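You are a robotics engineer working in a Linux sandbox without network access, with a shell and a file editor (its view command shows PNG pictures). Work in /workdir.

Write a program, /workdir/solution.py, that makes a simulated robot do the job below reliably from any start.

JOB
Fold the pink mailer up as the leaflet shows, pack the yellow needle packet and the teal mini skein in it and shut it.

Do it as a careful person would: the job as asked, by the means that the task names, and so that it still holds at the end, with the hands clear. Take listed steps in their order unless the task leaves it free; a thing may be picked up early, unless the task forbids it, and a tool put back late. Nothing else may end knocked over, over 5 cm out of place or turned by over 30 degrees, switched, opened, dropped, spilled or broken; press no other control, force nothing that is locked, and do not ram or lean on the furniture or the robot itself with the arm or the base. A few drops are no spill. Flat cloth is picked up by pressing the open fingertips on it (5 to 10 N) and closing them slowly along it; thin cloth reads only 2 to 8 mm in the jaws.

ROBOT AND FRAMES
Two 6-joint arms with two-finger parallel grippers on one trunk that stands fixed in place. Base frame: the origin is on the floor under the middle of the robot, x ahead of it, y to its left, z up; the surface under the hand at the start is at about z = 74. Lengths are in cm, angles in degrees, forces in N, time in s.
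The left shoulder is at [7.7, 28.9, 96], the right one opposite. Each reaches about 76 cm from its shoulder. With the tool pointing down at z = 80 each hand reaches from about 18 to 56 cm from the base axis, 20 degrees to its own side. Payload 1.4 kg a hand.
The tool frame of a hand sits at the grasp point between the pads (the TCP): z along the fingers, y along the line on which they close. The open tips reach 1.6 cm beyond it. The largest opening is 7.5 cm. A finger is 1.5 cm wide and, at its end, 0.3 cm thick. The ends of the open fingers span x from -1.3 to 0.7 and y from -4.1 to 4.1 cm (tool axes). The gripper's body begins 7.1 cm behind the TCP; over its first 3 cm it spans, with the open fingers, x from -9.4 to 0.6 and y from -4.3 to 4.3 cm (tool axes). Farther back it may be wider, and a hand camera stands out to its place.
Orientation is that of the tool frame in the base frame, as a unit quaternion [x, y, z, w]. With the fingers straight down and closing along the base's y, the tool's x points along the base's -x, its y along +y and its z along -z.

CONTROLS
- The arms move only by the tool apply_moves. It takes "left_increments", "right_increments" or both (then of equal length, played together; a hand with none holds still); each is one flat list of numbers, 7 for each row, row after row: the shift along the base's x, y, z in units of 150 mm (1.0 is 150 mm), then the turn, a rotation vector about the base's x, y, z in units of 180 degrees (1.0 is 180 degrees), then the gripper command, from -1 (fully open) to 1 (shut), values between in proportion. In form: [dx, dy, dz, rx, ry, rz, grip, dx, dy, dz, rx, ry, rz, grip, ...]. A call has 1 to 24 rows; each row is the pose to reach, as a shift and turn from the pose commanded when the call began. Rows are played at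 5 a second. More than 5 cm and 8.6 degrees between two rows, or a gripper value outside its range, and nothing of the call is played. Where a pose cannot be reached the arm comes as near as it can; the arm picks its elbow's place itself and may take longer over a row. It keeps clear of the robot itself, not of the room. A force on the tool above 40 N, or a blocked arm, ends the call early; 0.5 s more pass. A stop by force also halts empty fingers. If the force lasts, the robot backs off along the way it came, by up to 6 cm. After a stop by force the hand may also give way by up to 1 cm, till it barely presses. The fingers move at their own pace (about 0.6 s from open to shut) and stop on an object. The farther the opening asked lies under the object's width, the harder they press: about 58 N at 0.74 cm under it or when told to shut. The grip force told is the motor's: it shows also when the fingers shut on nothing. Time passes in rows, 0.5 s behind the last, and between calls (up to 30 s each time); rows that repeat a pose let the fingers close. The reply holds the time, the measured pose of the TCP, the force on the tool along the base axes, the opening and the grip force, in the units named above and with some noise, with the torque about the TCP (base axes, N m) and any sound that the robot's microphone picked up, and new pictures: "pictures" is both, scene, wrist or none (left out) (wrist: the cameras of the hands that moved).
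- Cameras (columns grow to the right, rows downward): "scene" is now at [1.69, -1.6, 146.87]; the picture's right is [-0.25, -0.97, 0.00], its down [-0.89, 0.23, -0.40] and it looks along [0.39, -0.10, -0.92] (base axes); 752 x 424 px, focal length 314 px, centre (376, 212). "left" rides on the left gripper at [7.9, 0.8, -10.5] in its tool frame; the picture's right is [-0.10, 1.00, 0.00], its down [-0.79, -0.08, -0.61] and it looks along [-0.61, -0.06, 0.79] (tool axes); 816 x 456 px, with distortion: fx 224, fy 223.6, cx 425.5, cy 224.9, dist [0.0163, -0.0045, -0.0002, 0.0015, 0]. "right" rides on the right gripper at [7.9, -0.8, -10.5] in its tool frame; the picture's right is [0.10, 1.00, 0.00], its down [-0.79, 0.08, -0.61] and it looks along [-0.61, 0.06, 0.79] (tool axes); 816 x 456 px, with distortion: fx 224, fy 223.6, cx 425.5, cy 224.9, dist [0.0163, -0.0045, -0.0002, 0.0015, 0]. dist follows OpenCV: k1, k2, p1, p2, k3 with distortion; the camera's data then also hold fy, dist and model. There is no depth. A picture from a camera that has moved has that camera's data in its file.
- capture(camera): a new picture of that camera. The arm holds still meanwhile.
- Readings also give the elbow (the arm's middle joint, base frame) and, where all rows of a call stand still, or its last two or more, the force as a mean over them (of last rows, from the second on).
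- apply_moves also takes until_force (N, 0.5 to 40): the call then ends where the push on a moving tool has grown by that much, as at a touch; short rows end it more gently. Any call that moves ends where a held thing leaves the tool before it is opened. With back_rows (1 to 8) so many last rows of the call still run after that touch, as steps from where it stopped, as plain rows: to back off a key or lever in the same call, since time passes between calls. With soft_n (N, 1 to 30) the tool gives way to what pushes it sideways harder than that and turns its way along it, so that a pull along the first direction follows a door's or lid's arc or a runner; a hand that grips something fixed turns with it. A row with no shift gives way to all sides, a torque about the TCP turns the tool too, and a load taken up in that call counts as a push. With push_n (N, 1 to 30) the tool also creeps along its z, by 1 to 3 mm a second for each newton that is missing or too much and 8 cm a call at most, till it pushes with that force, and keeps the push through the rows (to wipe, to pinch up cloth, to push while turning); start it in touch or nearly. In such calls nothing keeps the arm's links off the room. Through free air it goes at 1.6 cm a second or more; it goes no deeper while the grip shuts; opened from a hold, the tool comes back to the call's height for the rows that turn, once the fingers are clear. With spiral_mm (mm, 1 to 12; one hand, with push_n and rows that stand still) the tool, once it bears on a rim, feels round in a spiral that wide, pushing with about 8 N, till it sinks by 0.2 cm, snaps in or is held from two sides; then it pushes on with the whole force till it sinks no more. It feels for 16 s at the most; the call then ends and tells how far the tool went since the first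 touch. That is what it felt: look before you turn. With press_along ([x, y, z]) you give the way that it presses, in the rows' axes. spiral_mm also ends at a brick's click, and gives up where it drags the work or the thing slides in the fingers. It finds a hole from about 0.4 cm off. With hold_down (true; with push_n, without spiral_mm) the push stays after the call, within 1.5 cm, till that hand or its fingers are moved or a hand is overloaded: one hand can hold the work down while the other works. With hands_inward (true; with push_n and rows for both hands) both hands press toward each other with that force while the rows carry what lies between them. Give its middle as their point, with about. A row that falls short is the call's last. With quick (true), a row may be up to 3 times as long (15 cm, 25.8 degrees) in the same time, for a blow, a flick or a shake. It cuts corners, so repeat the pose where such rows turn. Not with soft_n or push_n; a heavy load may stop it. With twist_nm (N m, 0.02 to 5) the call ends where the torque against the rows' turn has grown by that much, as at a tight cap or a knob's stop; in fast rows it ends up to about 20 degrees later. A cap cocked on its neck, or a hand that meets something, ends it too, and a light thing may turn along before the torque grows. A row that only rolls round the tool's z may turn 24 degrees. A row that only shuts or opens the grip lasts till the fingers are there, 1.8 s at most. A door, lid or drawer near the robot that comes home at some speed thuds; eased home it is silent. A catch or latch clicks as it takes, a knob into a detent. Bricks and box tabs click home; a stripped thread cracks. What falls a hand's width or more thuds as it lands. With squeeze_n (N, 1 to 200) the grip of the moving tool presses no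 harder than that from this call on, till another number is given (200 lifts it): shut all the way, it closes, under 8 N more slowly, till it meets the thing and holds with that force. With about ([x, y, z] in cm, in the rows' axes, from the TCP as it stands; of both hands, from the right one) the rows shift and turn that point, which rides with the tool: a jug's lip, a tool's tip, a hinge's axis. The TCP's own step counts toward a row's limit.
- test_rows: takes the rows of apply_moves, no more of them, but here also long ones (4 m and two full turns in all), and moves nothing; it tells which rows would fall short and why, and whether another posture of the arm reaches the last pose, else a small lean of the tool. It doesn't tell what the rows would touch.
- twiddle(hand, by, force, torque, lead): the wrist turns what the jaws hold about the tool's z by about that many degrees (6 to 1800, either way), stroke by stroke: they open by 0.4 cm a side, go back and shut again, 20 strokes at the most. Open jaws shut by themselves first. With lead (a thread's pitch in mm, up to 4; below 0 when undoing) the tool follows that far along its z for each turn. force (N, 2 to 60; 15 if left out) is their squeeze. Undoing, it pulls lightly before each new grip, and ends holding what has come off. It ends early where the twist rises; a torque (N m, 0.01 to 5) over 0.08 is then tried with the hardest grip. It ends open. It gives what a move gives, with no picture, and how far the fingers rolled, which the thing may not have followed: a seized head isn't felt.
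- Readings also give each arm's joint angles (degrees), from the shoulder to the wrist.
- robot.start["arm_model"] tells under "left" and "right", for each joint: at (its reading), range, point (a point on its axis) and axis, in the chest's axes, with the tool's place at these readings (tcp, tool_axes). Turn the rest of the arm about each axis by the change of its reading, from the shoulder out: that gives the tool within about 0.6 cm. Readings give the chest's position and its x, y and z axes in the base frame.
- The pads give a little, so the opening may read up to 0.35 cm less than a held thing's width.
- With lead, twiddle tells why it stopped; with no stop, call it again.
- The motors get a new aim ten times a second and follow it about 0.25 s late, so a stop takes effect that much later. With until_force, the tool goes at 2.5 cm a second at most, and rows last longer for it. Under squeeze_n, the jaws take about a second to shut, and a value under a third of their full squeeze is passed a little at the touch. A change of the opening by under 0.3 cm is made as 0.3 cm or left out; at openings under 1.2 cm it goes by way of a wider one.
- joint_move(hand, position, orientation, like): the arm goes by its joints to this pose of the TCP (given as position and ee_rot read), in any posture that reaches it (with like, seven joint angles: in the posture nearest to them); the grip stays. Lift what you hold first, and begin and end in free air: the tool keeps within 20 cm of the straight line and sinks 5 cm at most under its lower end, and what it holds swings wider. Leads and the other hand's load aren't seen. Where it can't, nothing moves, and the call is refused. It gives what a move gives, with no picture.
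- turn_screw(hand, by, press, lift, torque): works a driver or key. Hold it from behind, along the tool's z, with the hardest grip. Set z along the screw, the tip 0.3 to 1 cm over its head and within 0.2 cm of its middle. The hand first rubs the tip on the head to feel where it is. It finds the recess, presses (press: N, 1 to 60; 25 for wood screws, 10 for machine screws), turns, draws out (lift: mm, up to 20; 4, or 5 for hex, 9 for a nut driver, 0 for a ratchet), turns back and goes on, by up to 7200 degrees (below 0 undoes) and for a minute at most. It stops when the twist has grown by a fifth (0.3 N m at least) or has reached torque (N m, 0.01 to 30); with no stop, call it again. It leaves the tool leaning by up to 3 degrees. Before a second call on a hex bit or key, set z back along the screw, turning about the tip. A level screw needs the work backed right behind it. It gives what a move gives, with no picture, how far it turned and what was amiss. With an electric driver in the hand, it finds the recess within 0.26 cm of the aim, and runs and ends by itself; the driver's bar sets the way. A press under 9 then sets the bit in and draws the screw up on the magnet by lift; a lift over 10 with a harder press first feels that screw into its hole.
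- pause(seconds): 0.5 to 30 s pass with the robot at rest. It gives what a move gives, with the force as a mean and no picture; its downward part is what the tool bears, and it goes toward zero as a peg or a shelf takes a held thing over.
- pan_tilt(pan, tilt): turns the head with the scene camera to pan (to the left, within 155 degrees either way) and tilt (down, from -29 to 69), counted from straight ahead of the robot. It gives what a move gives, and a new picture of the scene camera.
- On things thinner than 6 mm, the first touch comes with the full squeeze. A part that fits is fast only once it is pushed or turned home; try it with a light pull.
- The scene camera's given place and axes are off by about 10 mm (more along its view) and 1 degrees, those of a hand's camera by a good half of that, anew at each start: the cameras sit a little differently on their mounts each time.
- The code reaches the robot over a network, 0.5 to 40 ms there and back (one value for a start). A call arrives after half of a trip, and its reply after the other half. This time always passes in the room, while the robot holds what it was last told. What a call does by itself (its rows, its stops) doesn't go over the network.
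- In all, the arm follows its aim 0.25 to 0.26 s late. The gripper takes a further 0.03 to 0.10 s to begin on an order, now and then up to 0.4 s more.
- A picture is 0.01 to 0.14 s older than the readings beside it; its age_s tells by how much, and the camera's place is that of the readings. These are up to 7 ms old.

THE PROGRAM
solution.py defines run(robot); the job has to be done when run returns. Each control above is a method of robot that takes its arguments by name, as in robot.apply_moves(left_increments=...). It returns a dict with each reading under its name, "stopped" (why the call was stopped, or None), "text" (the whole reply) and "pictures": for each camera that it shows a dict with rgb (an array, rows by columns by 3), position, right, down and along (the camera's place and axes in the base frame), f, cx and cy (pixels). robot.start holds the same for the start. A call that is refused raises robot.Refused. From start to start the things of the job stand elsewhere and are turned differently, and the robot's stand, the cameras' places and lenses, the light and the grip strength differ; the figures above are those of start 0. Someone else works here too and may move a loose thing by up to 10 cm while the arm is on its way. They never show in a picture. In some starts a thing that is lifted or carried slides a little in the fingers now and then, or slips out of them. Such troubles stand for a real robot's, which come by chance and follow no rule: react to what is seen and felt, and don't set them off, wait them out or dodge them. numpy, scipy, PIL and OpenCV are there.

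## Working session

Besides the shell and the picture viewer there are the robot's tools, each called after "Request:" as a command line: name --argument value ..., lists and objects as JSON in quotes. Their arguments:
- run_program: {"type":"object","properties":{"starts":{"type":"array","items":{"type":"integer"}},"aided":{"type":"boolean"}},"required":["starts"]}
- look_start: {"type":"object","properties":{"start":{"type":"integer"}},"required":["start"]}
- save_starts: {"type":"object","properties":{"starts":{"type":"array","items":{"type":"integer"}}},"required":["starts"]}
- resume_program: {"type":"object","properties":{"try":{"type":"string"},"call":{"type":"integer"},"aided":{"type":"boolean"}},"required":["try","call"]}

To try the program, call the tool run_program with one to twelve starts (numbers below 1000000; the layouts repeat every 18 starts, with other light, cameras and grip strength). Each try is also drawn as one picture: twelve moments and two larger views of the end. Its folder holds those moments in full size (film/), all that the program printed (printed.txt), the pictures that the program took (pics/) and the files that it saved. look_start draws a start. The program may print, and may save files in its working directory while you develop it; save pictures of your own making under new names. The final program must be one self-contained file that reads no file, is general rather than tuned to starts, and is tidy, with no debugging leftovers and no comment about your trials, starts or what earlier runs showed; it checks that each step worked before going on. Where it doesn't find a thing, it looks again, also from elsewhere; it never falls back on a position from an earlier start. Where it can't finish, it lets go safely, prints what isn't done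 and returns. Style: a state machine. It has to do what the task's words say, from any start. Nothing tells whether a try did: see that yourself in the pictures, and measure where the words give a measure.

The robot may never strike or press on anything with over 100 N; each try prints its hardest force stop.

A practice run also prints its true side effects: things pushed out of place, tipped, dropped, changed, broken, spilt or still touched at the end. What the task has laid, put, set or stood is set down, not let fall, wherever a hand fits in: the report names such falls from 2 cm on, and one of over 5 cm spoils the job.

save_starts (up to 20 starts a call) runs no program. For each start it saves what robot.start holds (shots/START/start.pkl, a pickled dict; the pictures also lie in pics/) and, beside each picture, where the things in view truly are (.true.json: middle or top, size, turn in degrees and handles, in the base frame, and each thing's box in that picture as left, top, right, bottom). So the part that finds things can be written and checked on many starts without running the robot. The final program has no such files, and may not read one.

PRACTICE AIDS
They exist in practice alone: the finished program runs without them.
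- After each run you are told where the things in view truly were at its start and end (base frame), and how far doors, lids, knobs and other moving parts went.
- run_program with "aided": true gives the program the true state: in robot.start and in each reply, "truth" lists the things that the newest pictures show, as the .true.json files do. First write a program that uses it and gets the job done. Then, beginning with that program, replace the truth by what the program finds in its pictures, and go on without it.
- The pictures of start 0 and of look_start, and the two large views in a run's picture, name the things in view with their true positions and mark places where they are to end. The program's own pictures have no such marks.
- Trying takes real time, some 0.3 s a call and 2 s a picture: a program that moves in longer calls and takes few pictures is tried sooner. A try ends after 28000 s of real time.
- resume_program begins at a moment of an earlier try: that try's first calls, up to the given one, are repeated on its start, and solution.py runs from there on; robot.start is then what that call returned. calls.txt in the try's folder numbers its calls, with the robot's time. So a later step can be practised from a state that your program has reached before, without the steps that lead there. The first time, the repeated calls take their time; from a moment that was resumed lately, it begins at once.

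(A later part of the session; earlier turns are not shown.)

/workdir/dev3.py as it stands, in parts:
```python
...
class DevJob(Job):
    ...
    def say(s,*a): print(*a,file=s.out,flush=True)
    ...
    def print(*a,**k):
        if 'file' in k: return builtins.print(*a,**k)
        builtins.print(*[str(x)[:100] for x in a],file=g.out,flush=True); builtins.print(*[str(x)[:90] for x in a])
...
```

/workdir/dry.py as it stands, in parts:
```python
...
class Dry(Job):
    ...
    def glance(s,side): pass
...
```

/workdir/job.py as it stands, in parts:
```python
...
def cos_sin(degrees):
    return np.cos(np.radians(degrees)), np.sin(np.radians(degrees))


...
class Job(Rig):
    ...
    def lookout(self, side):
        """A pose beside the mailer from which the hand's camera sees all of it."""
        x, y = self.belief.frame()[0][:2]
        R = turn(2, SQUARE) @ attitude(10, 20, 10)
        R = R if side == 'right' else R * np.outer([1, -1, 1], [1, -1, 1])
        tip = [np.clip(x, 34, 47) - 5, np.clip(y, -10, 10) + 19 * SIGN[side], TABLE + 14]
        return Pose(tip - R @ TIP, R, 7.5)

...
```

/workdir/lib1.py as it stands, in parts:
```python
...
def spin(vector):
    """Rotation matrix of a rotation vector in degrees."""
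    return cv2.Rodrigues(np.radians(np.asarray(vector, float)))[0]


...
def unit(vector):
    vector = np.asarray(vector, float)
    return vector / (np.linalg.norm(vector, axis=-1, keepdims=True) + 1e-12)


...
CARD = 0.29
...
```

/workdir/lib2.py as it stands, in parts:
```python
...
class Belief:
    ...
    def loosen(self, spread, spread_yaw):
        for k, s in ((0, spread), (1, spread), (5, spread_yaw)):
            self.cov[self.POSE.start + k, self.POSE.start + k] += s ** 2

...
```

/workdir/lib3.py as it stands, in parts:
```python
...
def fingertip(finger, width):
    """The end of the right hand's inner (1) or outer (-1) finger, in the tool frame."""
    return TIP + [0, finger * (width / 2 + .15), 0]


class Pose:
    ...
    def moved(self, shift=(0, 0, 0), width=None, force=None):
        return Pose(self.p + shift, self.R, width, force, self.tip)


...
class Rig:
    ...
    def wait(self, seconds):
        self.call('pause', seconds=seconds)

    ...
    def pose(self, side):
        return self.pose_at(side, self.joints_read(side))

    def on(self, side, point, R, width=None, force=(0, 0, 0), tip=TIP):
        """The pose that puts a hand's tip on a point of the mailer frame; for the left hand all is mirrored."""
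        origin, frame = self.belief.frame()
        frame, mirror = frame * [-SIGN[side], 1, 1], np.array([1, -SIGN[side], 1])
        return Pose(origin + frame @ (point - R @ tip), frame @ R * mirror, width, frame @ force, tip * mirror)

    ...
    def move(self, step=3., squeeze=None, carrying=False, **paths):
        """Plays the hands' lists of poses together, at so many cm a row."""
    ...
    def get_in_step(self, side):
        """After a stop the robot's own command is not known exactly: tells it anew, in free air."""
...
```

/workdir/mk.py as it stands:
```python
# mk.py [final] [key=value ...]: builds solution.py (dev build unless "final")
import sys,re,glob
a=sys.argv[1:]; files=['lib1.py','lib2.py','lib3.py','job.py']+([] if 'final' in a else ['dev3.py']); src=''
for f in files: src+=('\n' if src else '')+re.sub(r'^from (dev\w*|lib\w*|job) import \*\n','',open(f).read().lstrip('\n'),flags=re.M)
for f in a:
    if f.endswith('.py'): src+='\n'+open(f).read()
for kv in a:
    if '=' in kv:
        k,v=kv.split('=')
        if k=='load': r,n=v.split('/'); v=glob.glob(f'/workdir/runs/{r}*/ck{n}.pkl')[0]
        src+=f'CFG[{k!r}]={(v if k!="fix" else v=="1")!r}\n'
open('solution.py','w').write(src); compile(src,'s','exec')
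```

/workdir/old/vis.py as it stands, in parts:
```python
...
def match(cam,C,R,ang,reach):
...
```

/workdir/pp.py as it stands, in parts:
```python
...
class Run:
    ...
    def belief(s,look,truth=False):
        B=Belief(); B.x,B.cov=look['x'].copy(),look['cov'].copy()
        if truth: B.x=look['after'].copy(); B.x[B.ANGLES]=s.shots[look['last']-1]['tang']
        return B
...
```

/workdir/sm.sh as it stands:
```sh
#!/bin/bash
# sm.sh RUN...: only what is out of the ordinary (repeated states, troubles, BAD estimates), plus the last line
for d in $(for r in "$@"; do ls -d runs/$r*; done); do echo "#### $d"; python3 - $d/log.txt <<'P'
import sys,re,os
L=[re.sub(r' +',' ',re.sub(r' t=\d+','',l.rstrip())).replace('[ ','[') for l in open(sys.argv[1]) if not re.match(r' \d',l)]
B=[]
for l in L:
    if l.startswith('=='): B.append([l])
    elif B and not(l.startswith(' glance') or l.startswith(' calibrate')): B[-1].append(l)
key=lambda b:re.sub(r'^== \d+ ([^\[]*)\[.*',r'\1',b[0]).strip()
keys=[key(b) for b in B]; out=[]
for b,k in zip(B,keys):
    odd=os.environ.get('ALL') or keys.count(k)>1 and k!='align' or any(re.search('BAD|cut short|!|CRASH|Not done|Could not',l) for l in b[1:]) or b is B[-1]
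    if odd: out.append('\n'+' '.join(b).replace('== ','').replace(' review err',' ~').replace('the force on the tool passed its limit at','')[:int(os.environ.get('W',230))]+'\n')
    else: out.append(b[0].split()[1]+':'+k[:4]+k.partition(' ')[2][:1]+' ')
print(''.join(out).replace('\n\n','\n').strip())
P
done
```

```bash
cd /workdir && cat > exp/x2.py <<'E'
def pinch_up(self, side, crease, away, length, R, finger, top, squeeze=14, press=23, behind=.7):
        away = np.array([*away, 0.])
        anchor, axis = np.array([*crease, .2]) - behind * away, np.cross(away, [0, 0, 1])
        def at(angle, width=None, force=0, height=0):
            edge = length * np.array(cos_sin(angle)) + [behind, -CARD]
            tilted = spin(axis * np.degrees(np.arctan2(edge[1], edge[0]))) @ R
            tip = fingertip(finger, width or np.linalg.norm(edge) - .15)
            return self.on(side, anchor + [0, 0, height], tilted, width or 3, (0, 0, -force), tip)
        self.move(**{side: [at(0, 7.5, height=8), at(0, 7.5, height=2.5)]})
        for f,h in ((18,0),(12,0),(7,0),(22,.4),(18,.4),(14,.4),(18,0)):
            self.say('trial',f,h)
            self.belief.loosen(.5,1); self.glance(side)
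            try:
                self.move(step=.5, **{side: at(0, 7.5, height=.6)})
                self.move(step=.15, **{side: at(0, 7.5, f,h)})
                self.move(step=.5, squeeze=squeeze, **{side: at(0, force=f,height=h)})
                self.wait(1)
            except Trouble as t:
                if f==18: self.say(t)
            self.move(squeeze=200,**{side:self.arms[side].aim.moved(width=7.5)})
            self.move(**{side: at(0, 7.5, height=2.5)}); self.get_in_step(side)
        raise Done
DevJob.pinch_up=pinch_up
E
python3 mk.py exp/x2.py fix=0 load=073_start5/229
```

```text
(no output)
```

Request:
resume_program --try "073_start5" --call 229 --aided true

```text
start 5: the program ran to its end; ended at 542 s after 58 calls; force stops 2, the hardest at 40 N; side effects: none; picture: runs/074_start5/film.png
truly, at the start (base frame, cm): pink mailer middle [42.8, 6.5, 74.1], turned -79.0 degrees; yellow needle packet middle [42.2, -33.4, 74.8], turned -81.0 degrees; pink mailer inside top [43.2, 6.5, 74.3], turned -79.0 degrees; teal mini skein middle [39.0, 33.6, 75.7], turned -26.0 degrees; pink mailer left front ear middle [31.9, 16.2, 74.1], turned to -0.0 degrees (shut 90.0, open 0.0); pink mailer left wall top middle [39.8, 22.2, 74.1], turned to 0.0 degrees (shut 90.0, open 0.0); pink mailer left outer wall middle [40.5, 18.8, 74.1], turned to -0.0 degrees (shut 90.0, open 0.0); pink mailer left inner wall middle [39.2, 25.5, 74.1], turned to 0.0 degrees (shut 90.0, open 0.0); pink mailer left back ear middle [49.4, 19.6, 74.1], turned to 0.0 degrees (shut 90.0, open 0.0); pink mailer front wall middle [34.0, 4.8, 74.1], turned to 0.0 degrees (shut 90.0, open 0.0); pink mailer back wall middle [51.7, 8.2, 74.1], turned to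 -0.0 degrees (shut 90.0, open 0.0); pink mailer left lid wing middle [58.6, 20.2, 74.1], turned to 0.0 degrees (shut 90.0, open 0.0); pink mailer right front ear middle [36.2, -6.6, 74.1], turned to -0.0 degrees (shut 90.0, open 0.0); pink mailer right outer wall middle [45.2, -5.8, 74.1], turned to -0.0 degrees (shut 90.0, open 0.0); pink mailer lid middle [60.5, 9.8, 74.1], turned to -0.0 degrees (shut 90.0, open 0.0); pink mailer right back ear middle [53.8, -3.3, 74.1], turned to 0.0 degrees (shut 90.0, open 0.0)
truly, at the end (base frame, cm): pink mailer middle [46.3, 0.3, 74.2], turned -87.0 degrees; yellow needle packet middle [37.2, -38.0, 74.8], turned 0.0 degrees; pink mailer inside top [46.7, 0.3, 74.3], turned -87.0 degrees; teal mini skein middle [37.1, 37.4, 75.7], turned 3.0 degrees; pink mailer right inner wall middle [47.3, -19.1, 74.2], turned to 0.8 degrees (shut 90.0, open 0.0); pink mailer right wall top middle [47.1, -15.7, 74.2], turned to -0.2 degrees (shut 90.0, open 0.0); pink mailer right outer wall middle [46.9, -12.2, 74.2], turned to 0.0 degrees (shut 90.0, open 0.0); pink mailer right front ear middle [43.1, -9.1, 77.4], turned to 85.6 degrees (shut 90.0, open 0.0); pink mailer right back ear middle [50.7, -8.7, 77.7], turned to 84.3 degrees (shut 90.0, open 0.0); pink mailer left front ear middle [42.2, 9.4, 77.4], turned to 84.2 degrees (shut 90.0, open 0.0); pink mailer left inner wall middle [45.2, 19.7, 74.2], turned to 0.1 degrees (shut 90.0, open 0.0); pink mailer right lid wing middle [54.6, -9.7, 86.1], turned to 15.5 degrees (shut 90.0, open 0.0); pink mailer left lid wing middle [54.1, 11.3, 86.0], turned to 0.1 degrees (shut 90.0, open 0.0); pink mailer left wall top middle [45.4, 16.3, 74.2], turned to 0.1 degrees (shut 90.0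, open 0.0); pink mailer left outer wall middle [45.6, 12.8, 74.1], turned to 0.0 degrees (shut 90.0, open 0.0); pink mailer left back ear middle [49.8, 9.8, 77.6], turned to 83.9 degrees (shut 90.0, open 0.0)
truly, parts that move: pink mailer left front ear turns from 90 (shut) to 0 (open) degrees: -0 at the start, -13.6 to 142.8 on the way, 84.2 at the end; pink mailer left wall top turns from 90 (shut) to 0 (open) degrees: 0 at the start, 0 to 0.2 on the way, 0.1 at the end; pink mailer left outer wall turns from 90 (shut) to 0 (open) degrees: -0 at the start, -0.2 to 0.3 on the way, 0 at the end; pink mailer left inner wall turns from 90 (shut) to 0 (open) degrees: 0 at the start, 0 to 0.2 on the way, 0.1 at the end; pink mailer left back ear turns from 90 (shut) to 0 (open) degrees: 0 at the start, -1.1 to 142.3 on the way, 83.9 at the end; pink mailer front wall turns from 90 (shut) to 0 (open) degrees: 0 at the start, 0 to 141.4 on the way, 84.7 at the end; pink mailer back wall turns from 90 (shut) to 0 (open) degrees: -0 at the start, -0.1 to 140.9 on the way, 91.9 at the end; pink mailer left lid wing turns from 90 (shut) to 0 (open) degrees: 0 at the start, 0 to 0.1 on the way, 0.1 at the end
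```

```bash
cd /workdir && cat runs/074*/log.txt | grep -v -e glance -e 'pinch_up:1[89]' -e in_step | cut -c1-330
```

```text
== 229 roll_side right [ 45.1  -0.6 -88. ] front=85 back=92 flap=-1 RFE=86 RBE=85 RW=16 LFE=85 LBE=84 t=460
 230 pinch_up:8 R[15.9 -2.6 2.5] e[0. -0.6 -0.2] f[0 0 0] w7.5 [45.1 -0.6 -88. ] front=85 back=92 flap=-1 RFE=86 RBE=85 RW=16 LFE=85 LBE=84 
trial 18 0
 233 pinch_up:13 R[15.8 -2.1 0.7] e[-0. -0.1 -0.1] f[0 0 1] w7.5 
 234 pinch_up:14 R[16.1 -2.9 -0.2] e[0.3 -0.9 -0.4] f[-4 -3 27] w7.5 
 235 pinch_up:15 R[16.5 -2.4 0.3] e[0.6 -0.4 0.1] f[0 -4 15] w7.2 stopped in row 1 (right hand): the force on the tool passed its limit 
stopped in row 1 (right hand): the force on the tool passed its limit at 40 N (the readings are from after the stop); the commanded pose is now the measured one
 237 pinch_up:20 R[16. -2.3 2.3] e[0.1 -0.3 -0.4] f[0 1 -2] w7.5 
trial 12 0
 241 pinch_up:13 R[15.8 -2.3 0.6] e[-0. -0.3 -0.2] f[0 0 0] w7.5 
 242 pinch_up:14 R[16. -2.5 0.1] e[0.2 -0.5 -0.1] f[-2 -5 28] w7.5 
 243 pinch_up:15 R[16.5 -2.3 0.3] e[0.6 -0.3 0.1] f[1 -2 11] w7.2 stopped in row 1 (right hand): the force on the tool passed its limit 
 245 pinch_up:20 R[15.7 -1.9 2.6] e[-0.1 0.1 -0.1] f[1 0 0] w7.5 
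trial 7 0
 249 pinch_up:13 R[15.9 -2.2 0.7] e[0. -0.2 -0.1] f[0 1 1] w7.5 
 250 pinch_up:14 R[16. -2.4 0.2] e[0.1 -0.4 -0. ] f[-1 -4 22] w7.5 
 251 pinch_up:15 R[16.2 -2.4 0.2] e[0.3 -0.4 -0. ] f[5 -5 21] w6.5 [45.3 -0.8 -88. ] 
 252 pinch_up:16 
 254 pinch_up:20 R[15.7 -1.5 2.9] e[-0.1 0.5 0.2] f[-1 1 -1] w7.5 
trial 22 0.4
 257 pinch_up:13 R[15.8 -2.2 0.8] e[0. -0.2 -0. ] f[0 0 1] w7.5 
 258 pinch_up:14 R[16.2 -3.1 -0.1] e[0.3 -1.1 -0.7] f[-1 -1 20] w7.5 
 259 pinch_up:14 R[16.2 -3.1 -0.1] e[0.3 -1.1 -0.7] f[-2 -1 21] w7.5 
 260 pinch_up:15 R[16.2 -3.3 -0.1] e[0.3 -1.3 -0.7] f[1 -1 23] w6.3 [45.5 -0.7 -88. ] 
 261 pinch_up:16 
 263 pinch_up:20 R[15.8 -1.6 2.8] e[-0. 0.4 0.1] f[0 0 -1] w7.5 
trial 18 0.4
 266 pinch_up:13 R[15.8 -1.9 0.7] e[-0. 0.1 -0.1] f[1 -1 1] w7.5 
 267 pinch_up:14 R[16. -2.7 0.1] e[0.2 -0.7 -0.5] f[-2 0 17] w7.5 
 268 pinch_up:15 R[16.2 -2.8 0.1] e[0.3 -0.8 -0.5] f[2 1 15] w6.3 [45.6 -0.5 -87. ] 
 269 pinch_up:16 
 271 pinch_up:20 R[15.8 -1.6 2.9] e[-0. 0.4 0.2] f[-1 1 -2] w7.5 
trial 14 0.4
 274 pinch_up:13 R[15.8 -2. 0.9] e[-0. 0. 0.1] f[0 1 2] w7.5 
 275 pinch_up:14 R[16. -2.7 0.1] e[0.2 -0.7 -0.5] f[-1 -1 19] w7.5 
 276 pinch_up:15 R[16.1 -2.7 0.1] e[0.3 -0.7 -0.5] f[1 -2 14] w6.2 [45.8 -0.4 -87. ] 
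 277 pinch_up:16 
 279 pinch_up:20 R[15.7 -1.6 2.9] e[-0.1 0.4 0.2] f[-1 0 -1] w7.5 
trial 18 0
 282 pinch_up:13 R[15.8 -2.3 0.6] e[-0.1 -0.3 -0.2] f[0 0 2] w7.5 
 283 pinch_up:14 R[16.2 -3.2 -0.3] e[0.3 -1.2 -0.5] f[-1 -5 27] w7.5 
 284 pinch_up:15 R[16.1 -3.2 -0.3] e[0.3 -1.2 -0.5] f[3 -3 27] w6.2 [45.9 -0.3 -87. ] 
 285 pinch_up:16 
 287 pinch_up:20 R[15.7 -1.7 3. ] e[-0.1 0.3 0.3] f[0 0 0] w7.5 
== end 287 [ 46.3   0.3 -87. ] base=0 front=85 back=92 lid=-1 flap=-1 RFE=86 RBE=84 RO=0 RT=-0 RI=1 RW=16 LFE=84 LBE=84 LO=0 LT=0 LI=0 LW=0 t=542 cpu=1
```

```bash
cd /workdir && cat > exp/x2.py <<'E'
def pinch_up(self, side, crease, away, length, R, finger, top, squeeze=14, press=23, behind=.7):
        away = np.array([*away, 0.])
        anchor, axis = np.array([*crease, .2]) - behind * away, np.cross(away, [0, 0, 1])
        def at(angle, width=None, force=0, height=0):
            edge = length * np.array(cos_sin(angle)) + [behind, -CARD]
            tilted = spin(axis * np.degrees(np.arctan2(edge[1], edge[0]))) @ R
            tip = fingertip(finger, width or np.linalg.norm(edge) - .15)
            return self.on(side, anchor + [0, 0, height], tilted, width or 3, (0, 0, -force), tip)
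        self.move(**{side: [at(0, 7.5, height=8), at(0, 7.5, height=2.5)]})
        for f,h,sq in ((18,0,7),(12,0,7),(18,0,7),(12,0,14),(12,0,7),(12,0,14),(7,0,7),(7,0,14),(7,0,14)):
            self.say('trial',f,h,sq)
            self.belief.loosen(.5,1); self.glance(side)
            try:
                self.move(step=.5, **{side: at(0, 7.5, height=.6)})
                self.move(step=.15, **{side: at(0, 7.5, f,h)})
                if sq<14: self.move(step=.5, squeeze=sq, **{side: at(0, force=f,height=h)})
                self.move(step=.5, squeeze=squeeze, **{side: at(0, force=f,height=h)})
            except Trouble as t: pass
            self.move(squeeze=200,**{side:self.arms[side].aim.moved(width=7.5)})
            self.move(**{side: at(0, 7.5, height=2.5)}); self.get_in_step(side)
        raise Done
DevJob.pinch_up=pinch_up
E
python3 mk.py exp/x2.py fix=0 load=073_start5/229
```

```text
(no output)
```

Request:
resume_program --try "073_start5" --call 229 --aided true

```text
start 5: the program ran to its end; ended at 550 s after 69 calls; force stops 2, the hardest at 40 N; side effects: none; picture: runs/075_start5/film.png
truly, at the start (base frame, cm): pink mailer middle [42.8, 6.5, 74.1], turned -79.0 degrees; yellow needle packet middle [42.2, -33.4, 74.8], turned -81.0 degrees; pink mailer inside top [43.2, 6.5, 74.3], turned -79.0 degrees; teal mini skein middle [39.0, 33.6, 75.7], turned -26.0 degrees; pink mailer left front ear middle [31.9, 16.2, 74.1], turned to -0.0 degrees (shut 90.0, open 0.0); pink mailer left wall top middle [39.8, 22.2, 74.1], turned to 0.0 degrees (shut 90.0, open 0.0); pink mailer left outer wall middle [40.5, 18.8, 74.1], turned to -0.0 degrees (shut 90.0, open 0.0); pink mailer left inner wall middle [39.2,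 25.5, 74.1], turned to 0.0 degrees (shut 90.0, open 0.0); pink mailer left back ear middle [49.4, 19.6, 74.1], turned to 0.0 degrees (shut 90.0, open 0.0); pink mailer front wall middle [34.0, 4.8, 74.1], turned to 0.0 degrees (shut 90.0, open 0.0); pink mailer back wall middle [51.7, 8.2, 74.1], turned to -0.0 degrees (shut 90.0, open 0.0); pink mailer left lid wing middle [58.6, 20.2, 74.1], turned to 0.0 degrees (shut 90.0, open 0.0); pink mailer right front ear middle [36.2, -6.6, 74.1], turned to -0.0 degrees (shut 90.0, open 0.0); pink mailer right outer wall middle [45.2, -5.8, 74.1], turned to -0.0 degrees (shut 90.0, open 0.0); pink mailer lid middle [60.5, 9.8, 74.1], turned to -0.0 degrees (shut 90.0, open 0.0); pink mailer right back ear middle [53.8, -3.3, 74.1], turned to 0.0 degrees (shut 90.0, open 0.0)
truly, at the end (base frame, cm): pink mailer middle [47.1, 0.4, 74.2], turned -87.0 degrees; yellow needle packet middle [37.2, -38.0, 74.8], turned 0.0 degrees; pink mailer inside top [47.5, 0.5, 74.3], turned -87.0 degrees; teal mini skein middle [37.1, 37.4, 75.7], turned 3.0 degrees; pink mailer right inner wall middle [48.3, -18.9, 74.2], turned to 1.1 degrees (shut 90.0, open 0.0); pink mailer right wall top middle [48.1, -15.5, 74.2], turned to -0.2 degrees (shut 90.0, open 0.0); pink mailer right outer wall middle [47.8, -12.0, 74.2], turned to -0.0 degrees (shut 90.0, open 0.0); pink mailer right front ear middle [44.0, -8.9, 77.4], turned to 85.5 degrees (shut 90.0, open 0.0); pink mailer right back ear middle [51.7, -8.5, 77.7], turned to 84.2 degrees (shut 90.0, open 0.0); pink mailer left front ear middle [42.9, 9.5, 77.4], turned to 84.2 degrees (shut 90.0, open 0.0); pink mailer right lid wing middle [55.8, -9.5, 86.1], turned to 15.5 degrees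 (shut 90.0, open 0.0); pink mailer left inner wall middle [45.9, 19.8, 74.2], turned to 0.1 degrees (shut 90.0, open 0.0); pink mailer left wall top middle [46.1, 16.4, 74.2], turned to 0.1 degrees (shut 90.0, open 0.0); pink mailer left lid wing middle [55.1, 11.5, 85.9], turned to 0.1 degrees (shut 90.0, open 0.0); pink mailer left outer wall middle [46.3, 12.9, 74.2], turned to 0.0 degrees (shut 90.0, open 0.0); pink mailer left back ear middle [50.6, 9.9, 77.7], turned to 83.9 degrees (shut 90.0, open 0.0)
truly, parts that move: pink mailer left front ear turns from 90 (shut) to 0 (open) degrees: -0 at the start, -0 to 84.7 on the way, 84.2 at the end; pink mailer left wall top turns from 90 (shut) to 0 (open) degrees: 0 at the start, 0 to 0.1 on the way, 0.1 at the end; pink mailer left outer wall turns from 90 (shut) to 0 (open) degrees: -0 at the start, -0 to 0.1 on the way, 0 at the end; pink mailer left inner wall turns from 90 (shut) to 0 (open) degrees: 0 at the start, 0 to 0.1 on the way, 0.1 at the end; pink mailer left back ear turns from 90 (shut) to 0 (open) degrees: 0 at the start, 0 to 84.5 on the way, 83.9 at the end; pink mailer front wall turns from 90 (shut) to 0 (open) degrees: 0 at the start, 0 to 0 on the way, 0 at the end; pink mailer back wall turns from 90 (shut) to 0 (open) degrees: -0 at the start, -0 to -0 on the way, -0 at the end; pink mailer left lid wing turns from 90 (shut) to 0 (open) degrees: 0 at the start, 0 to 0.1 on the way, 0.1 at the end
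```

```bash
cd /workdir && cat runs/075*/log.txt | grep -e trial -e 'pinch_up:1[456]' | sed 's/pinch_up//' | cut -c1-100
```

```text
trial 18 0 7
 234 :14 R[16.1 -3. -0.3] e[0.3 -1. -0.5] f[-3 -4 27] w7.5 
 235 :15 R[16.5 -2.5 0.3] e[0.7 -0.5 0.1] f[1 -2 15] w7.2 stopped in row 1 (right hand): the force o
trial 12 0 7
 242 :14 R[16.1 -2.5 0.1] e[0.3 -0.5 -0.1] f[-2 -4 25] w7.5 
 243 :15 R[16.5 -2.2 0.3] e[0.7 -0.2 0.1] f[1 -2 10] w7.2 stopped in row 2 (right hand): the force o
trial 18 0 7
 250 :14 R[16.2 -3. -0.3] e[0.3 -1. -0.5] f[-2 -3 28] w7.5 
 251 :15 R[16.3 -2.9 -0.3] e[0.5 -0.9 -0.5] f[2 -3 26] w6.9 
 252 :16 R[16.3 -2.8 -0.2] e[0.4 -0.8 -0.4] f[1 -4 26] w6.6 
trial 12 0 14
 258 :14 R[16.1 -2.8 0. ] e[0.2 -0.8 -0.2] f[0 -6 27] w7.5 
 259 :16 R[16.1 -2.8 0. ] e[0.3 -0.8 -0.2] f[5 -6 29] w6.3 [45.5 -0.5 -88. ] 
trial 12 0 7
 265 :14 R[16. -2.4 0. ] e[0.2 -0.4 -0.2] f[-1 -3 25] w7.5 
 266 :15 R[16.2 -2.4 0.1] e[0.3 -0.4 -0.1] f[2 -3 23] w6.8 
 267 :16 R[16. -2.4 0.1] e[0.2 -0.4 -0.1] f[2 -4 21] w6.3 
trial 12 0 14
 273 :14 R[16. -2.5 0. ] e[0.2 -0.5 -0.2] f[0 -5 24] w7.5 
 274 :16 R[16.2 -2.6 0. ] e[0.3 -0.6 -0.2] f[4 -5 24] w6.2 [46. -0.3 -87. ] 
trial 7 0 7
 280 :14 R[16. -2.4 0.1] e[0.1 -0.4 -0.1] f[0 -3 19] w7.5 
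 281 :15 R[16.1 -2.4 0.2] e[0.2 -0.4 -0. ] f[4 -1 17] w6.3 [46.3 -0.2 -87. ] 
 282 :16 R[16.1 -2.4 0.1] e[0.2 -0.4 -0.1] f[4 -3 15] w6.2 
trial 7 0 14
 288 :14 R[16. -2.4 0.2] e[0.2 -0.4 -0. ] f[0 -3 20] w7.5 
 289 :16 R[16.1 -2.4 0.1] e[0.3 -0.4 -0.1] f[3 -3 15] w6.2 [46.6 -0.2 -86. ] 
trial 7 0 14
 295 :14 R[16. -2.4 0.1] e[0.1 -0.4 -0.1] f[-1 -4 20] w7.5 
 296 :16 R[16. -2.4 0.1] e[0.2 -0.4 -0.1] f[3 -2 17] w6.2 [46.8 -0.1 -86. ] 
```

```bash
cd /workdir && cat > exp/x2.py <<'E'
def pinch_up(self, side, crease, away, length, R, finger, top, squeeze=14, press=23, behind=.7):
        away = np.array([*away, 0.])
        anchor, axis = np.array([*crease, .2]) - behind * away, np.cross(away, [0, 0, 1])
        def at(angle, width=None, force=0, height=0):
            edge = length * np.array(cos_sin(angle)) + [behind, -CARD]
            tilted = spin(axis * np.degrees(np.arctan2(edge[1], edge[0]))) @ R
            tip = fingertip(finger, width or np.linalg.norm(edge) - .15)
            return self.on(side, anchor + [0, 0, height], tilted, width or 3, (0, 0, -force), tip)
        def share():
            P=self.pose(side); aim=self.arms[side].aim; F=np.array(self.reading[side+'_force']); T=np.array(self.reading[side+'_wrist_torque'])*100
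            M=T+np.cross(-P.R@aim.tip,F); d=P.R@(aim.tip*[1,-1,1]-aim.tip)
            self.say('   outer',round(float(M@unit(np.cross(d,[0,0,1]))/np.linalg.norm(d)),1),'dz',round(d[2],2))
        self.move(**{side: [at(0, 7.5, height=8), at(0, 7.5, height=2.5)]})
        self.glance(side)
        for f,t in ((12,1),(12,2),(12,0),(12,3),(12,-1),(7,0),(7,1),(7,2)):
            self.say('trial',f,t)
            try:
                self.move(step=.5, **{side: at(t, 7.5, height=.6)}); share()
                self.move(step=.15, **{side: at(t, 7.5, f)}); share()
                self.move(step=.5, squeeze=squeeze, **{side: at(t, force=f)}); share()
            except Trouble: pass
            self.move(squeeze=200,**{side:self.arms[side].aim.moved(width=7.5)})
            self.move(**{side: [at(0, 7.5, height=2.5),self.lookout(side)]}); self.get_in_step(side)
            self.move(**{side: [at(0, 7.5, height=8), at(0, 7.5, height=2.5)]})
            self.belief.loosen(.5,1); self.glance(side)
        raise Done
DevJob.pinch_up=pinch_up
E
python3 mk.py exp/x2.py fix=0 load=073_start5/229
```

```text
(no output)
```

Request:
resume_program --try "073_start5" --call 229 --aided true

```text
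start 5: the program ran to its end; ended at 558 s after 67 calls; force stops 0; side effects: none; picture: runs/076_start5/film.png
truly, at the start (base frame, cm): pink mailer middle [42.8, 6.5, 74.1], turned -79.0 degrees; yellow needle packet middle [42.2, -33.4, 74.8], turned -81.0 degrees; pink mailer inside top [43.2, 6.5, 74.3], turned -79.0 degrees; teal mini skein middle [39.0, 33.6, 75.7], turned -26.0 degrees; pink mailer left front ear middle [31.9, 16.2, 74.1], turned to -0.0 degrees (shut 90.0, open 0.0); pink mailer left wall top middle [39.8, 22.2, 74.1], turned to 0.0 degrees (shut 90.0, open 0.0); pink mailer left outer wall middle [40.5, 18.8, 74.1], turned to -0.0 degrees (shut 90.0, open 0.0); pink mailer left inner wall middle [39.2, 25.5, 74.1], turned to 0.0 degrees (shut 90.0, open 0.0); pink mailer left back ear middle [49.4, 19.6, 74.1], turned to 0.0 degrees (shut 90.0, open 0.0); pink mailer front wall middle [34.0, 4.8, 74.1], turned to 0.0 degrees (shut 90.0, open 0.0); pink mailer back wall middle [51.7, 8.2, 74.1], turned to -0.0 degrees (shut 90.0, open 0.0); pink mailer left lid wing middle [58.6, 20.2, 74.1], turned to 0.0 degrees (shut 90.0, open 0.0); pink mailer right front ear middle [36.2, -6.6, 74.1], turned to -0.0 degrees (shut 90.0, open 0.0); pink mailer right outer wall middle [45.2, -5.8, 74.1], turned to -0.0 degrees (shut 90.0, open 0.0); pink mailer lid middle [60.5, 9.8, 74.1], turned to -0.0 degrees (shut 90.0, open 0.0); pink mailer right back ear middle [53.8, -3.3, 74.1], turned to 0.0 degrees (shut 90.0, open 0.0)
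truly, at the end (base frame, cm): pink mailer middle [46.9, 0.8, 74.2], turned -87.0 degrees; yellow needle packet middle [37.2, -38.0, 74.8], turned 0.0 degrees; pink mailer inside top [47.3, 0.8, 74.3], turned -87.0 degrees; teal mini skein middle [37.1, 37.4, 75.7], turned 3.0 degrees; pink mailer right inner wall middle [47.8, -18.6, 74.2], turned to 0.3 degrees (shut 90.0, open 0.0); pink mailer right wall top middle [47.7, -15.2, 74.2], turned to -0.2 degrees (shut 90.0, open 0.0); pink mailer right outer wall middle [47.5, -11.7, 74.2], turned to 0.0 degrees (shut 90.0, open 0.0); pink mailer right front ear middle [43.8, -8.6, 77.4], turned to 85.6 degrees (shut 90.0, open 0.0); pink mailer right back ear middle [51.4, -8.3, 77.7], turned to 84.3 degrees (shut 90.0, open 0.0); pink mailer left front ear middle [42.9, 9.8, 77.4], turned to 84.3 degrees (shut 90.0, open 0.0); pink mailer left inner wall middle [46.0, 20.2, 74.2], turned to 0.1 degrees (shut 90.0, open 0.0); pink mailer right lid wing middle [55.3, -9.3, 86.1], turned to 15.5 degrees (shut 90.0, open 0.0); pink mailer left wall top middle [46.2, 16.7, 74.2], turned to 0.1 degrees (shut 90.0, open 0.0); pink mailer left lid wing middle [54.9, 11.7, 86.0], turned to 0.1 degrees (shut 90.0, open 0.0); pink mailer left outer wall middle [46.3, 13.2, 74.2], turned to 0.0 degrees (shut 90.0, open 0.0); pink mailer left back ear middle [50.5, 10.2, 77.7], turned to 83.9 degrees (shut 90.0, open 0.0)
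truly, parts that move: pink mailer left front ear turns from 90 (shut) to 0 (open) degrees: -0 at the start, -0 to 84.7 on the way, 84.3 at the end; pink mailer left wall top turns from 90 (shut) to 0 (open) degrees: 0 at the start, 0 to 0.1 on the way, 0.1 at the end; pink mailer left outer wall turns from 90 (shut) to 0 (open) degrees: -0 at the start, -0 to 0.1 on the way, 0 at the end; pink mailer left inner wall turns from 90 (shut) to 0 (open) degrees: 0 at the start, 0 to 0.1 on the way, 0.1 at the end; pink mailer left back ear turns from 90 (shut) to 0 (open) degrees: 0 at the start, 0 to 84.5 on the way, 83.9 at the end; pink mailer front wall turns from 90 (shut) to 0 (open) degrees: 0 at the start, 0 to 0 on the way, 0 at the end; pink mailer back wall turns from 90 (shut) to 0 (open) degrees: -0 at the start, -0 to -0 on the way, -0 at the end; pink mailer left lid wing turns from 90 (shut) to 0 (open) degrees: 0 at the start, 0 to 0.1 on the way, 0.1 at the end
```

```bash
cd /workdir && cat runs/076*/log.txt | grep -e trial -e outer -e 'pinch_up:1[89]' | sed 's/pinch_up//' | cut -c1-85 | tr '\n' ' ' | sed 's/trial/\ntrial/g; s/  */ /g'
```

```text
trial 12 1 outer 0.7 dz -0.25 234 :18 R[16. -2.6 0. ] e[0.1 -0.6 -0.2] f[2 -6 27] w7.5 outer 3.5 dz -0.19 235 :19 R[16.1 -2.6 0.1] e[0.2 -0.6 -0.1] f[4 -5 26] w6.5 outer -0.4 dz -0.18 
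trial 12 2 outer -0.1 dz -0.1 242 :18 R[15.9 -2.6 0.1] e[0.1 -0.6 -0.1] f[3 -4 25] w7.4 outer -0.2 dz -0.04 243 :19 R[15.8 -2.6 0.1] e[0. -0.6 -0.1] f[3 -4 24] w6.2 outer -1.0 dz -0.09 
trial 12 0 outer -0.1 dz -0.34 250 :18 R[16.1 -2.6 0. ] e[0.3 -0.6 -0.2] f[-1 -6 28] w7.5 outer 14.0 dz -0.24 251 :19 R[16.1 -2.6 0. ] e[0.3 -0.6 -0.2] f[4 -5 27] w6.3 [45.5 -0.5 -87. ] outer 3.6 dz -0.21 
trial 12 3 outer -0.3 dz 0.04 258 :18 R[16. -2.4 0.1] e[0.1 -0.4 -0.1] f[2 -4 23] w7.4 outer 0.9 dz 0.1 259 :19 R[15.9 -2.4 0.1] e[0.1 -0.4 -0.1] f[3 -4 22] w6.2 RI=2 outer -0.1 dz 0.08 
trial 12 -1 outer 0.4 dz -0.5 266 :18 R[16. -2.7 0. ] e[0.2 -0.7 -0.2] f[-6 -6 29] w7.4 outer 28.7 dz -0.35 267 :19 R[16.4 -2.7 -0. ] e[0.5 -0.7 -0.2] f[6 -5 28] w6.3 [46.1 -0.4 -87. ] outer 4.2 dz -0.24 
trial 7 0 outer 0.4 dz -0.35 274 :18 R[15.9 -2.3 0.2] e[0.1 -0.3 -0. ] f[-1 -6 22] w7.5 outer 16.8 dz -0.29 275 :19 R[16. -2.3 0.2] e[0.2 -0.3 -0. ] f[4 -4 16] w6.4 [46.3 0. -87. ] outer -0.2 dz -0.24 
trial 7 1 outer 0.1 dz -0.27 282 :18 R[15.8 -2.3 0.2] e[0. -0.3 -0. ] f[2 -5 19] w7.5 outer 1.6 dz -0.23 283 :19 R[16. -2.3 0.2] e[0.2 -0.3 -0. ] f[3 -2 17] w6.3 outer 0.2 dz -0.16 
trial 7 2 outer -0.3 dz -0.11 290 :18 R[15.9 -1.8 0.3] e[0.1 0.2 0.1] f[1 1 10] w7.5 outer 0.1 dz -0.03 291 :19 R[16. -1.8 0.3] e[0.2 0.2 0.1] f[1 -2 13] w5.7 outer 4.5 dz 0.01 
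```

```bash
cd /workdir && W=200 ./sm.sh 073_start4; grep -n -B4 'force on the tool' runs/073_start4/log.txt | grep -v -e 'cut short' | cut -c1-170 | grep -v '^--' | awk 'NR<=15 || NR>=21' | cut -d- -f2- | head -30
```

```text
#### runs/073_start4
0:expl 9:cali 55:parks 71:parkp 87:alig 
100 lift_back [30.5 1.1 -89. ]  lift_back was cut short: stopped in row 19 (left hand):  42 N (the readings are from  ~[-0. -0.3 0.4]
124 lift_back [30.9 0.7 -88. ] RW=13 lift_back was cut short: stopped in row 4 (left hand):  40 N (the readings are from Could not withdraw: stopped in row 3 (left hand):  40 N (the readings are from 
141 lift_back [31.3 0.4 -88. ] lid=2 RW=17  BAD ~[0. -0.4 -0.1] RW=37/50
167 set_back [31.9 0.1 -85. ] back=39 RW=50  BAD glance err[-0.1 -0.3 -0. ] RW=37/50  BAD ~[0. -0.3 0.8] RW=39/50
184 raise_front [44.4 0.5 -89. ] front=1 back=85 RFE=1 RT=1 RW=50  BAD glance err[-0.1 -0.2 0.7] RW=39/50 raise_front was cut short: stopped in row 3 (right hand):  40 N (the readings are from  BAD ~[
201 raise_front [45. 0.6 -89. ] back=80 RFE=1 RW=49  ~[0. -0.3 -0.2] RW=45/49
231:foldr 253:foldl 
275 square_up [45.3 0.4 -88. ] front=74 back=73 RFE=86 RBE=85 RW=49 LFE=85 LBE=85  BAD ~[0.1 -0.3 0.3] RW=47/39
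287 roll_side right [45.4 0.4 -87. ] front=83 back=92 lid=-1 RFE=86 RBE=85 RW=39 LFE=85 LBE=85  BAD glance err[0.1 -0.4 0.4] RW=47/39 roll_side right was cut short: stopped in row 2 (right hand):  40 
303 roll_side right [45.7 1.2 -87. ] front=82 back=82 lid=-1 RFE=86 RBE=85 RW=39 LFE=85 LBE=85  BAD glance err[0.1 -0.3 0.7] RT=4/-0 RW=46/39 roll_side right was cut short: stopped in row 2 (right han
319 roll_side right [45.8 1.9 -87. ] front=82 back=80 lid=-1 RFE=86 RBE=85 RW=39 LFE=85 LBE=84  BAD glance err[0.1 -0.3 0.8] RT=-3/-0 RI=4/0 RW=45/39 roll_side right was cut short: stopped in row 3 (l
end 353 [46.4 2. -84. ] base=0 front=66 back=63 lid=0 flap=-0 RFE=87 RBE=86 RO=60 RT=28 RI=23 RW=54 LFE=85 LBE=84 LO=0 LT=-0 LI=-0 LW=0 cpu=19
 109 pinch_up:19 R[9.1 18.9 0.8] e[1.8 -0.1 0.6] f[1 -2 9] w7.4 RW=12 
 110 pinch_up:20 R[7.5 19.3 4.4] e[0.2 0.3 0.2] f[0 0 -1] w7.5 [30.5 1. -88. ] 
 111 lift_back:15 R[17.2 18.8 3.9] e[0.2 0.1 -0.1] f[-1 -1 1] w7.5 
 112 hold_base:5 L[-2. 0.1 2. ] e[-0. 0.1 0. ] f[-1 -1 2] w0.0 
2. 0.2 0.8] e[-0. 0.2 0.6] f[-4 -4 15] w0.0 [30.8 0.9 -88. ] stopped in row 19 (left hand): the force on the tool passed its limit 
 126 hold_base:5 L[-2.1 -0.3 1.9] e[-0.1 -0.3 -0.1] f[0 -1 0] w0.0 
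 127 hold_base:7 L[-2.4 -0.4 0.2] e[-0.4 -0.4 0. ] f[-7 -9 34] w0.0 
 128 feel_table:2 R[15.7 18.5 0. ] e[0.2 -0.2 -0.6] f[4 2 5] w7.4 
 129 lift_back:18 R[11.2 18.5 0.2] e[-0. -0.2 0. ] f[1 1 -2] w7.5 
11.8] f[0 -2 -1] w7.5 back=3 lid=2 RW=22 stopped in row 4 (left hand): the force on the tool passed its limit a
 131 back_off:6 R[12.7 17.8 9.5] e[0. -0.1 -0.2] f[0 2 0] w7.5 back=0 RW=17 
 132 withdraw:5 R[18.5 -3.1 13.9] e[-0.4 -0.4 -0.1] f[0 0 0] w7.5 
1.8 0.3 0.9] e[0.2 1.3 -4.1] f[-1 -2 7] w0.0 stopped in row 3 (left hand): the force on the tool passed its limit a
94:Could not withdraw: stopped in row 3 (left hand): the force on the tool passed its limit at 40 N (the readings are from 
 186 pinch_up:11 R[6.5 -5.8 2.4] e[0.5 -0.6 -0.3] f[0 1 1] w7.5 back=82 
 BAD glance err[ 0.1 -0.4 0.4] RW=47/39
 291 pinch_up:13 R[16. -2.3 0.5] e[0.2 -0.3 -0.3] f[1 -2 2] w7.5 
 292 pinch_up:14 R[16.3 -2.7 -0.2] e[0.5 -0.7 -0.4] f[-2 -6 29] w7.5 
2.3 0.4] e[0.8 -0.3 0.2] f[2 -5 13] w7.2 stopped in row 2 (right hand): the force on the tool passed its limit 
 304 pinch_up:11 R[15.9 -2.7 2.3] e[0.1 -0.7 -0.4] f[0 -1 0] w7.5 
 BAD glance err[ 0.1 -0.3 0.7] RT=4/-0 RW=46/39
 307 pinch_up:13 R[15.8 -2.2 0.6] e[0. -0.2 -0.2] f[0 0 1] w7.5 
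 308 pinch_up:14 R[16.2 -2.6 -0.1] e[0.4 -0.6 -0.3] f[-3 -6 28] w7.5 
2.2 0.4] e[0.8 -0.2 0.2] f[1 -4 12] w7.2 stopped in row 2 (right hand): the force on the tool passed its limit 
 338 roll_side:30 R[9.2 -0.9 8.6] e[0.3 -0.4 -0.5] f[4 0 0] w7.5 back=69 RFE=92 RBE=91 RO=91 RT=-1 RI=12 RW=95 
 339 roll_side:33 R[5. -0.2 6.2] e[-1.1 0.3 1.1] f[3 -5 16] w5.6 front=68 back=67 RFE=145 RBE=140 RO=105 RT=52 RI=35 RW=54 
 340 roll_side:36 front=66 RFE=141 RBE=141 
 341 roll_side:37 R[4.5 2.7 5.4] e[-1.9 1.5 2.1] f[1 -12 25] w3.9 back=65 RBE=144 RT=42 RI=49 
1.9 11.7] e[-1.1 1.4 3.8] f[0 2 3] w3.8 [46.5 2. -83. ] RFE=140 RBE=140 RO=105 RT=46 RI=44 stopped in row 3 (left hand): the force on the to
```

```bash
cd /workdir && python3 - <<'E'
import re,glob,collections
D=collections.defaultdict(list)
for f in sorted(glob.glob('runs/06[4-9]*/log.txt')+glob.glob('runs/07[1-3]*/log.txt')):
    st=None
    for l in open(f):
        if l.startswith('=='): st=re.sub(r'^== \d+ ([^\[]*)\[.*',r'\1',l).strip()
        m=re.match(r' \d+ (hold_base:7|hold_tray:1[23]|pinch_up:1[3-6]|align:2[4-9]|square_up:1\d) .*',l)
        if m:
            for z,fz in re.findall(r'[LR]\[\S+ \S+ (\S+) ?\] e\[.*?\] f\[\S+ \S+ (\S+)\]',l): D[st,m[1]].append((float(z),int(fz)))
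for k,v in D.items():
    if len(v)>3 and (max(f for z,f in v)>5): print(k,' '.join(f'{f}' for z,f in v[-16:]))
E
```

```text
('align', 'align:26') 7 15 13 14 10 11 16 10 12 12 8 11 6 13 4 11
('align', 'align:27') 9 7 3 10 5 8 12 6 11 4 2 0 3 5 3 8
('align', 'align:28') 5 1 2 2 4 8 12 8 11 6 2 -1 2 4 1 3
('lift_back', 'pinch_up:13') 21 19 20 21 21 22 22 19 23 4 1 4 0 2 0 1
('lift_back', 'pinch_up:14') 26 27 26 26 27 26 25 27 26 27 29 27 24 27 27 27
('lift_back', 'pinch_up:15') 20 22 23 22 22 25 22 26 21 27 27 27 24 26 27 27
('raise_front', 'pinch_up:13') 23 20 20 24 21 23 24 28 24 1 3 1 0 1 0 1
('raise_front', 'pinch_up:14') 26 25 25 25 25 27 25 27 26 28 26 26 25 26 28 28
('raise_front', 'pinch_up:15') 25 20 22 17 16 25 24 27 24 26 14 26 25 26 27 27
('square_up', 'square_up:16') 11 2 2 5 3 4 2 6 4 3 3 2 6 4 4 19
('roll_side right', 'pinch_up:13') 28 28 28 1 1 0 2 1 0 1 1 2 1 0 0 0
('roll_side right', 'pinch_up:14') 4 4 7 26 28 28 29 28 27 28 26 27 27 26 27 28
('roll_side right', 'pinch_up:15') 27 24 23 10 14 27 13 12 27 14 14 15 15 27 10 27
('roll_side left', 'pinch_up:13') 29 20 23 28 22 24 26 23 24 28 24 1 0 8 8 6
('roll_side left', 'pinch_up:14') 29 27 26 26 26 26 25 27 28 26 24 28 27 30 30 30
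('roll_side left', 'pinch_up:15') 26 24 18 8 25 24 17 22 23 25 20 27 26 30 33 19
('bend_flap', 'hold_tray:13') 4 4 4 2 6 7
('bend_wing right', 'hold_tray:13') 18 14 12 7 11 6 9 14 7 14 10
('bend_wing left', 'hold_tray:13') 16 16 11 7 11 14 7
('shift 44.5', 'hold_tray:13') 4 7 4 4
('roll_side right', 'hold_base:7') 18 18 21 21 23 23 20 21
('roll_side left', 'hold_tray:13') 4 5 5 4 6 7 8 13
('lift_back', 'hold_base:7') 30 30 29 0 31 28 2 34 34 15 34 34 30 33 34 30
('raise_front', 'hold_base:7') 21 19 18 19 19 23 20 21 20 20 17 16
('fold_ears right', 'hold_base:7') 22 22 18 23 24 23 21 22 23 21 20 22
('fold_ears left', 'hold_base:7') 24 21 22 19 26 21 20 18 21
('lift_back', 'pinch_up:16') 23 25 25 22 23 25 22
('raise_front', 'pinch_up:16') 29 26 24 26 30 27
('roll_side right', 'pinch_up:16') 24 26 25 28
('roll_side left', 'pinch_up:16') 28 25 29 27
```

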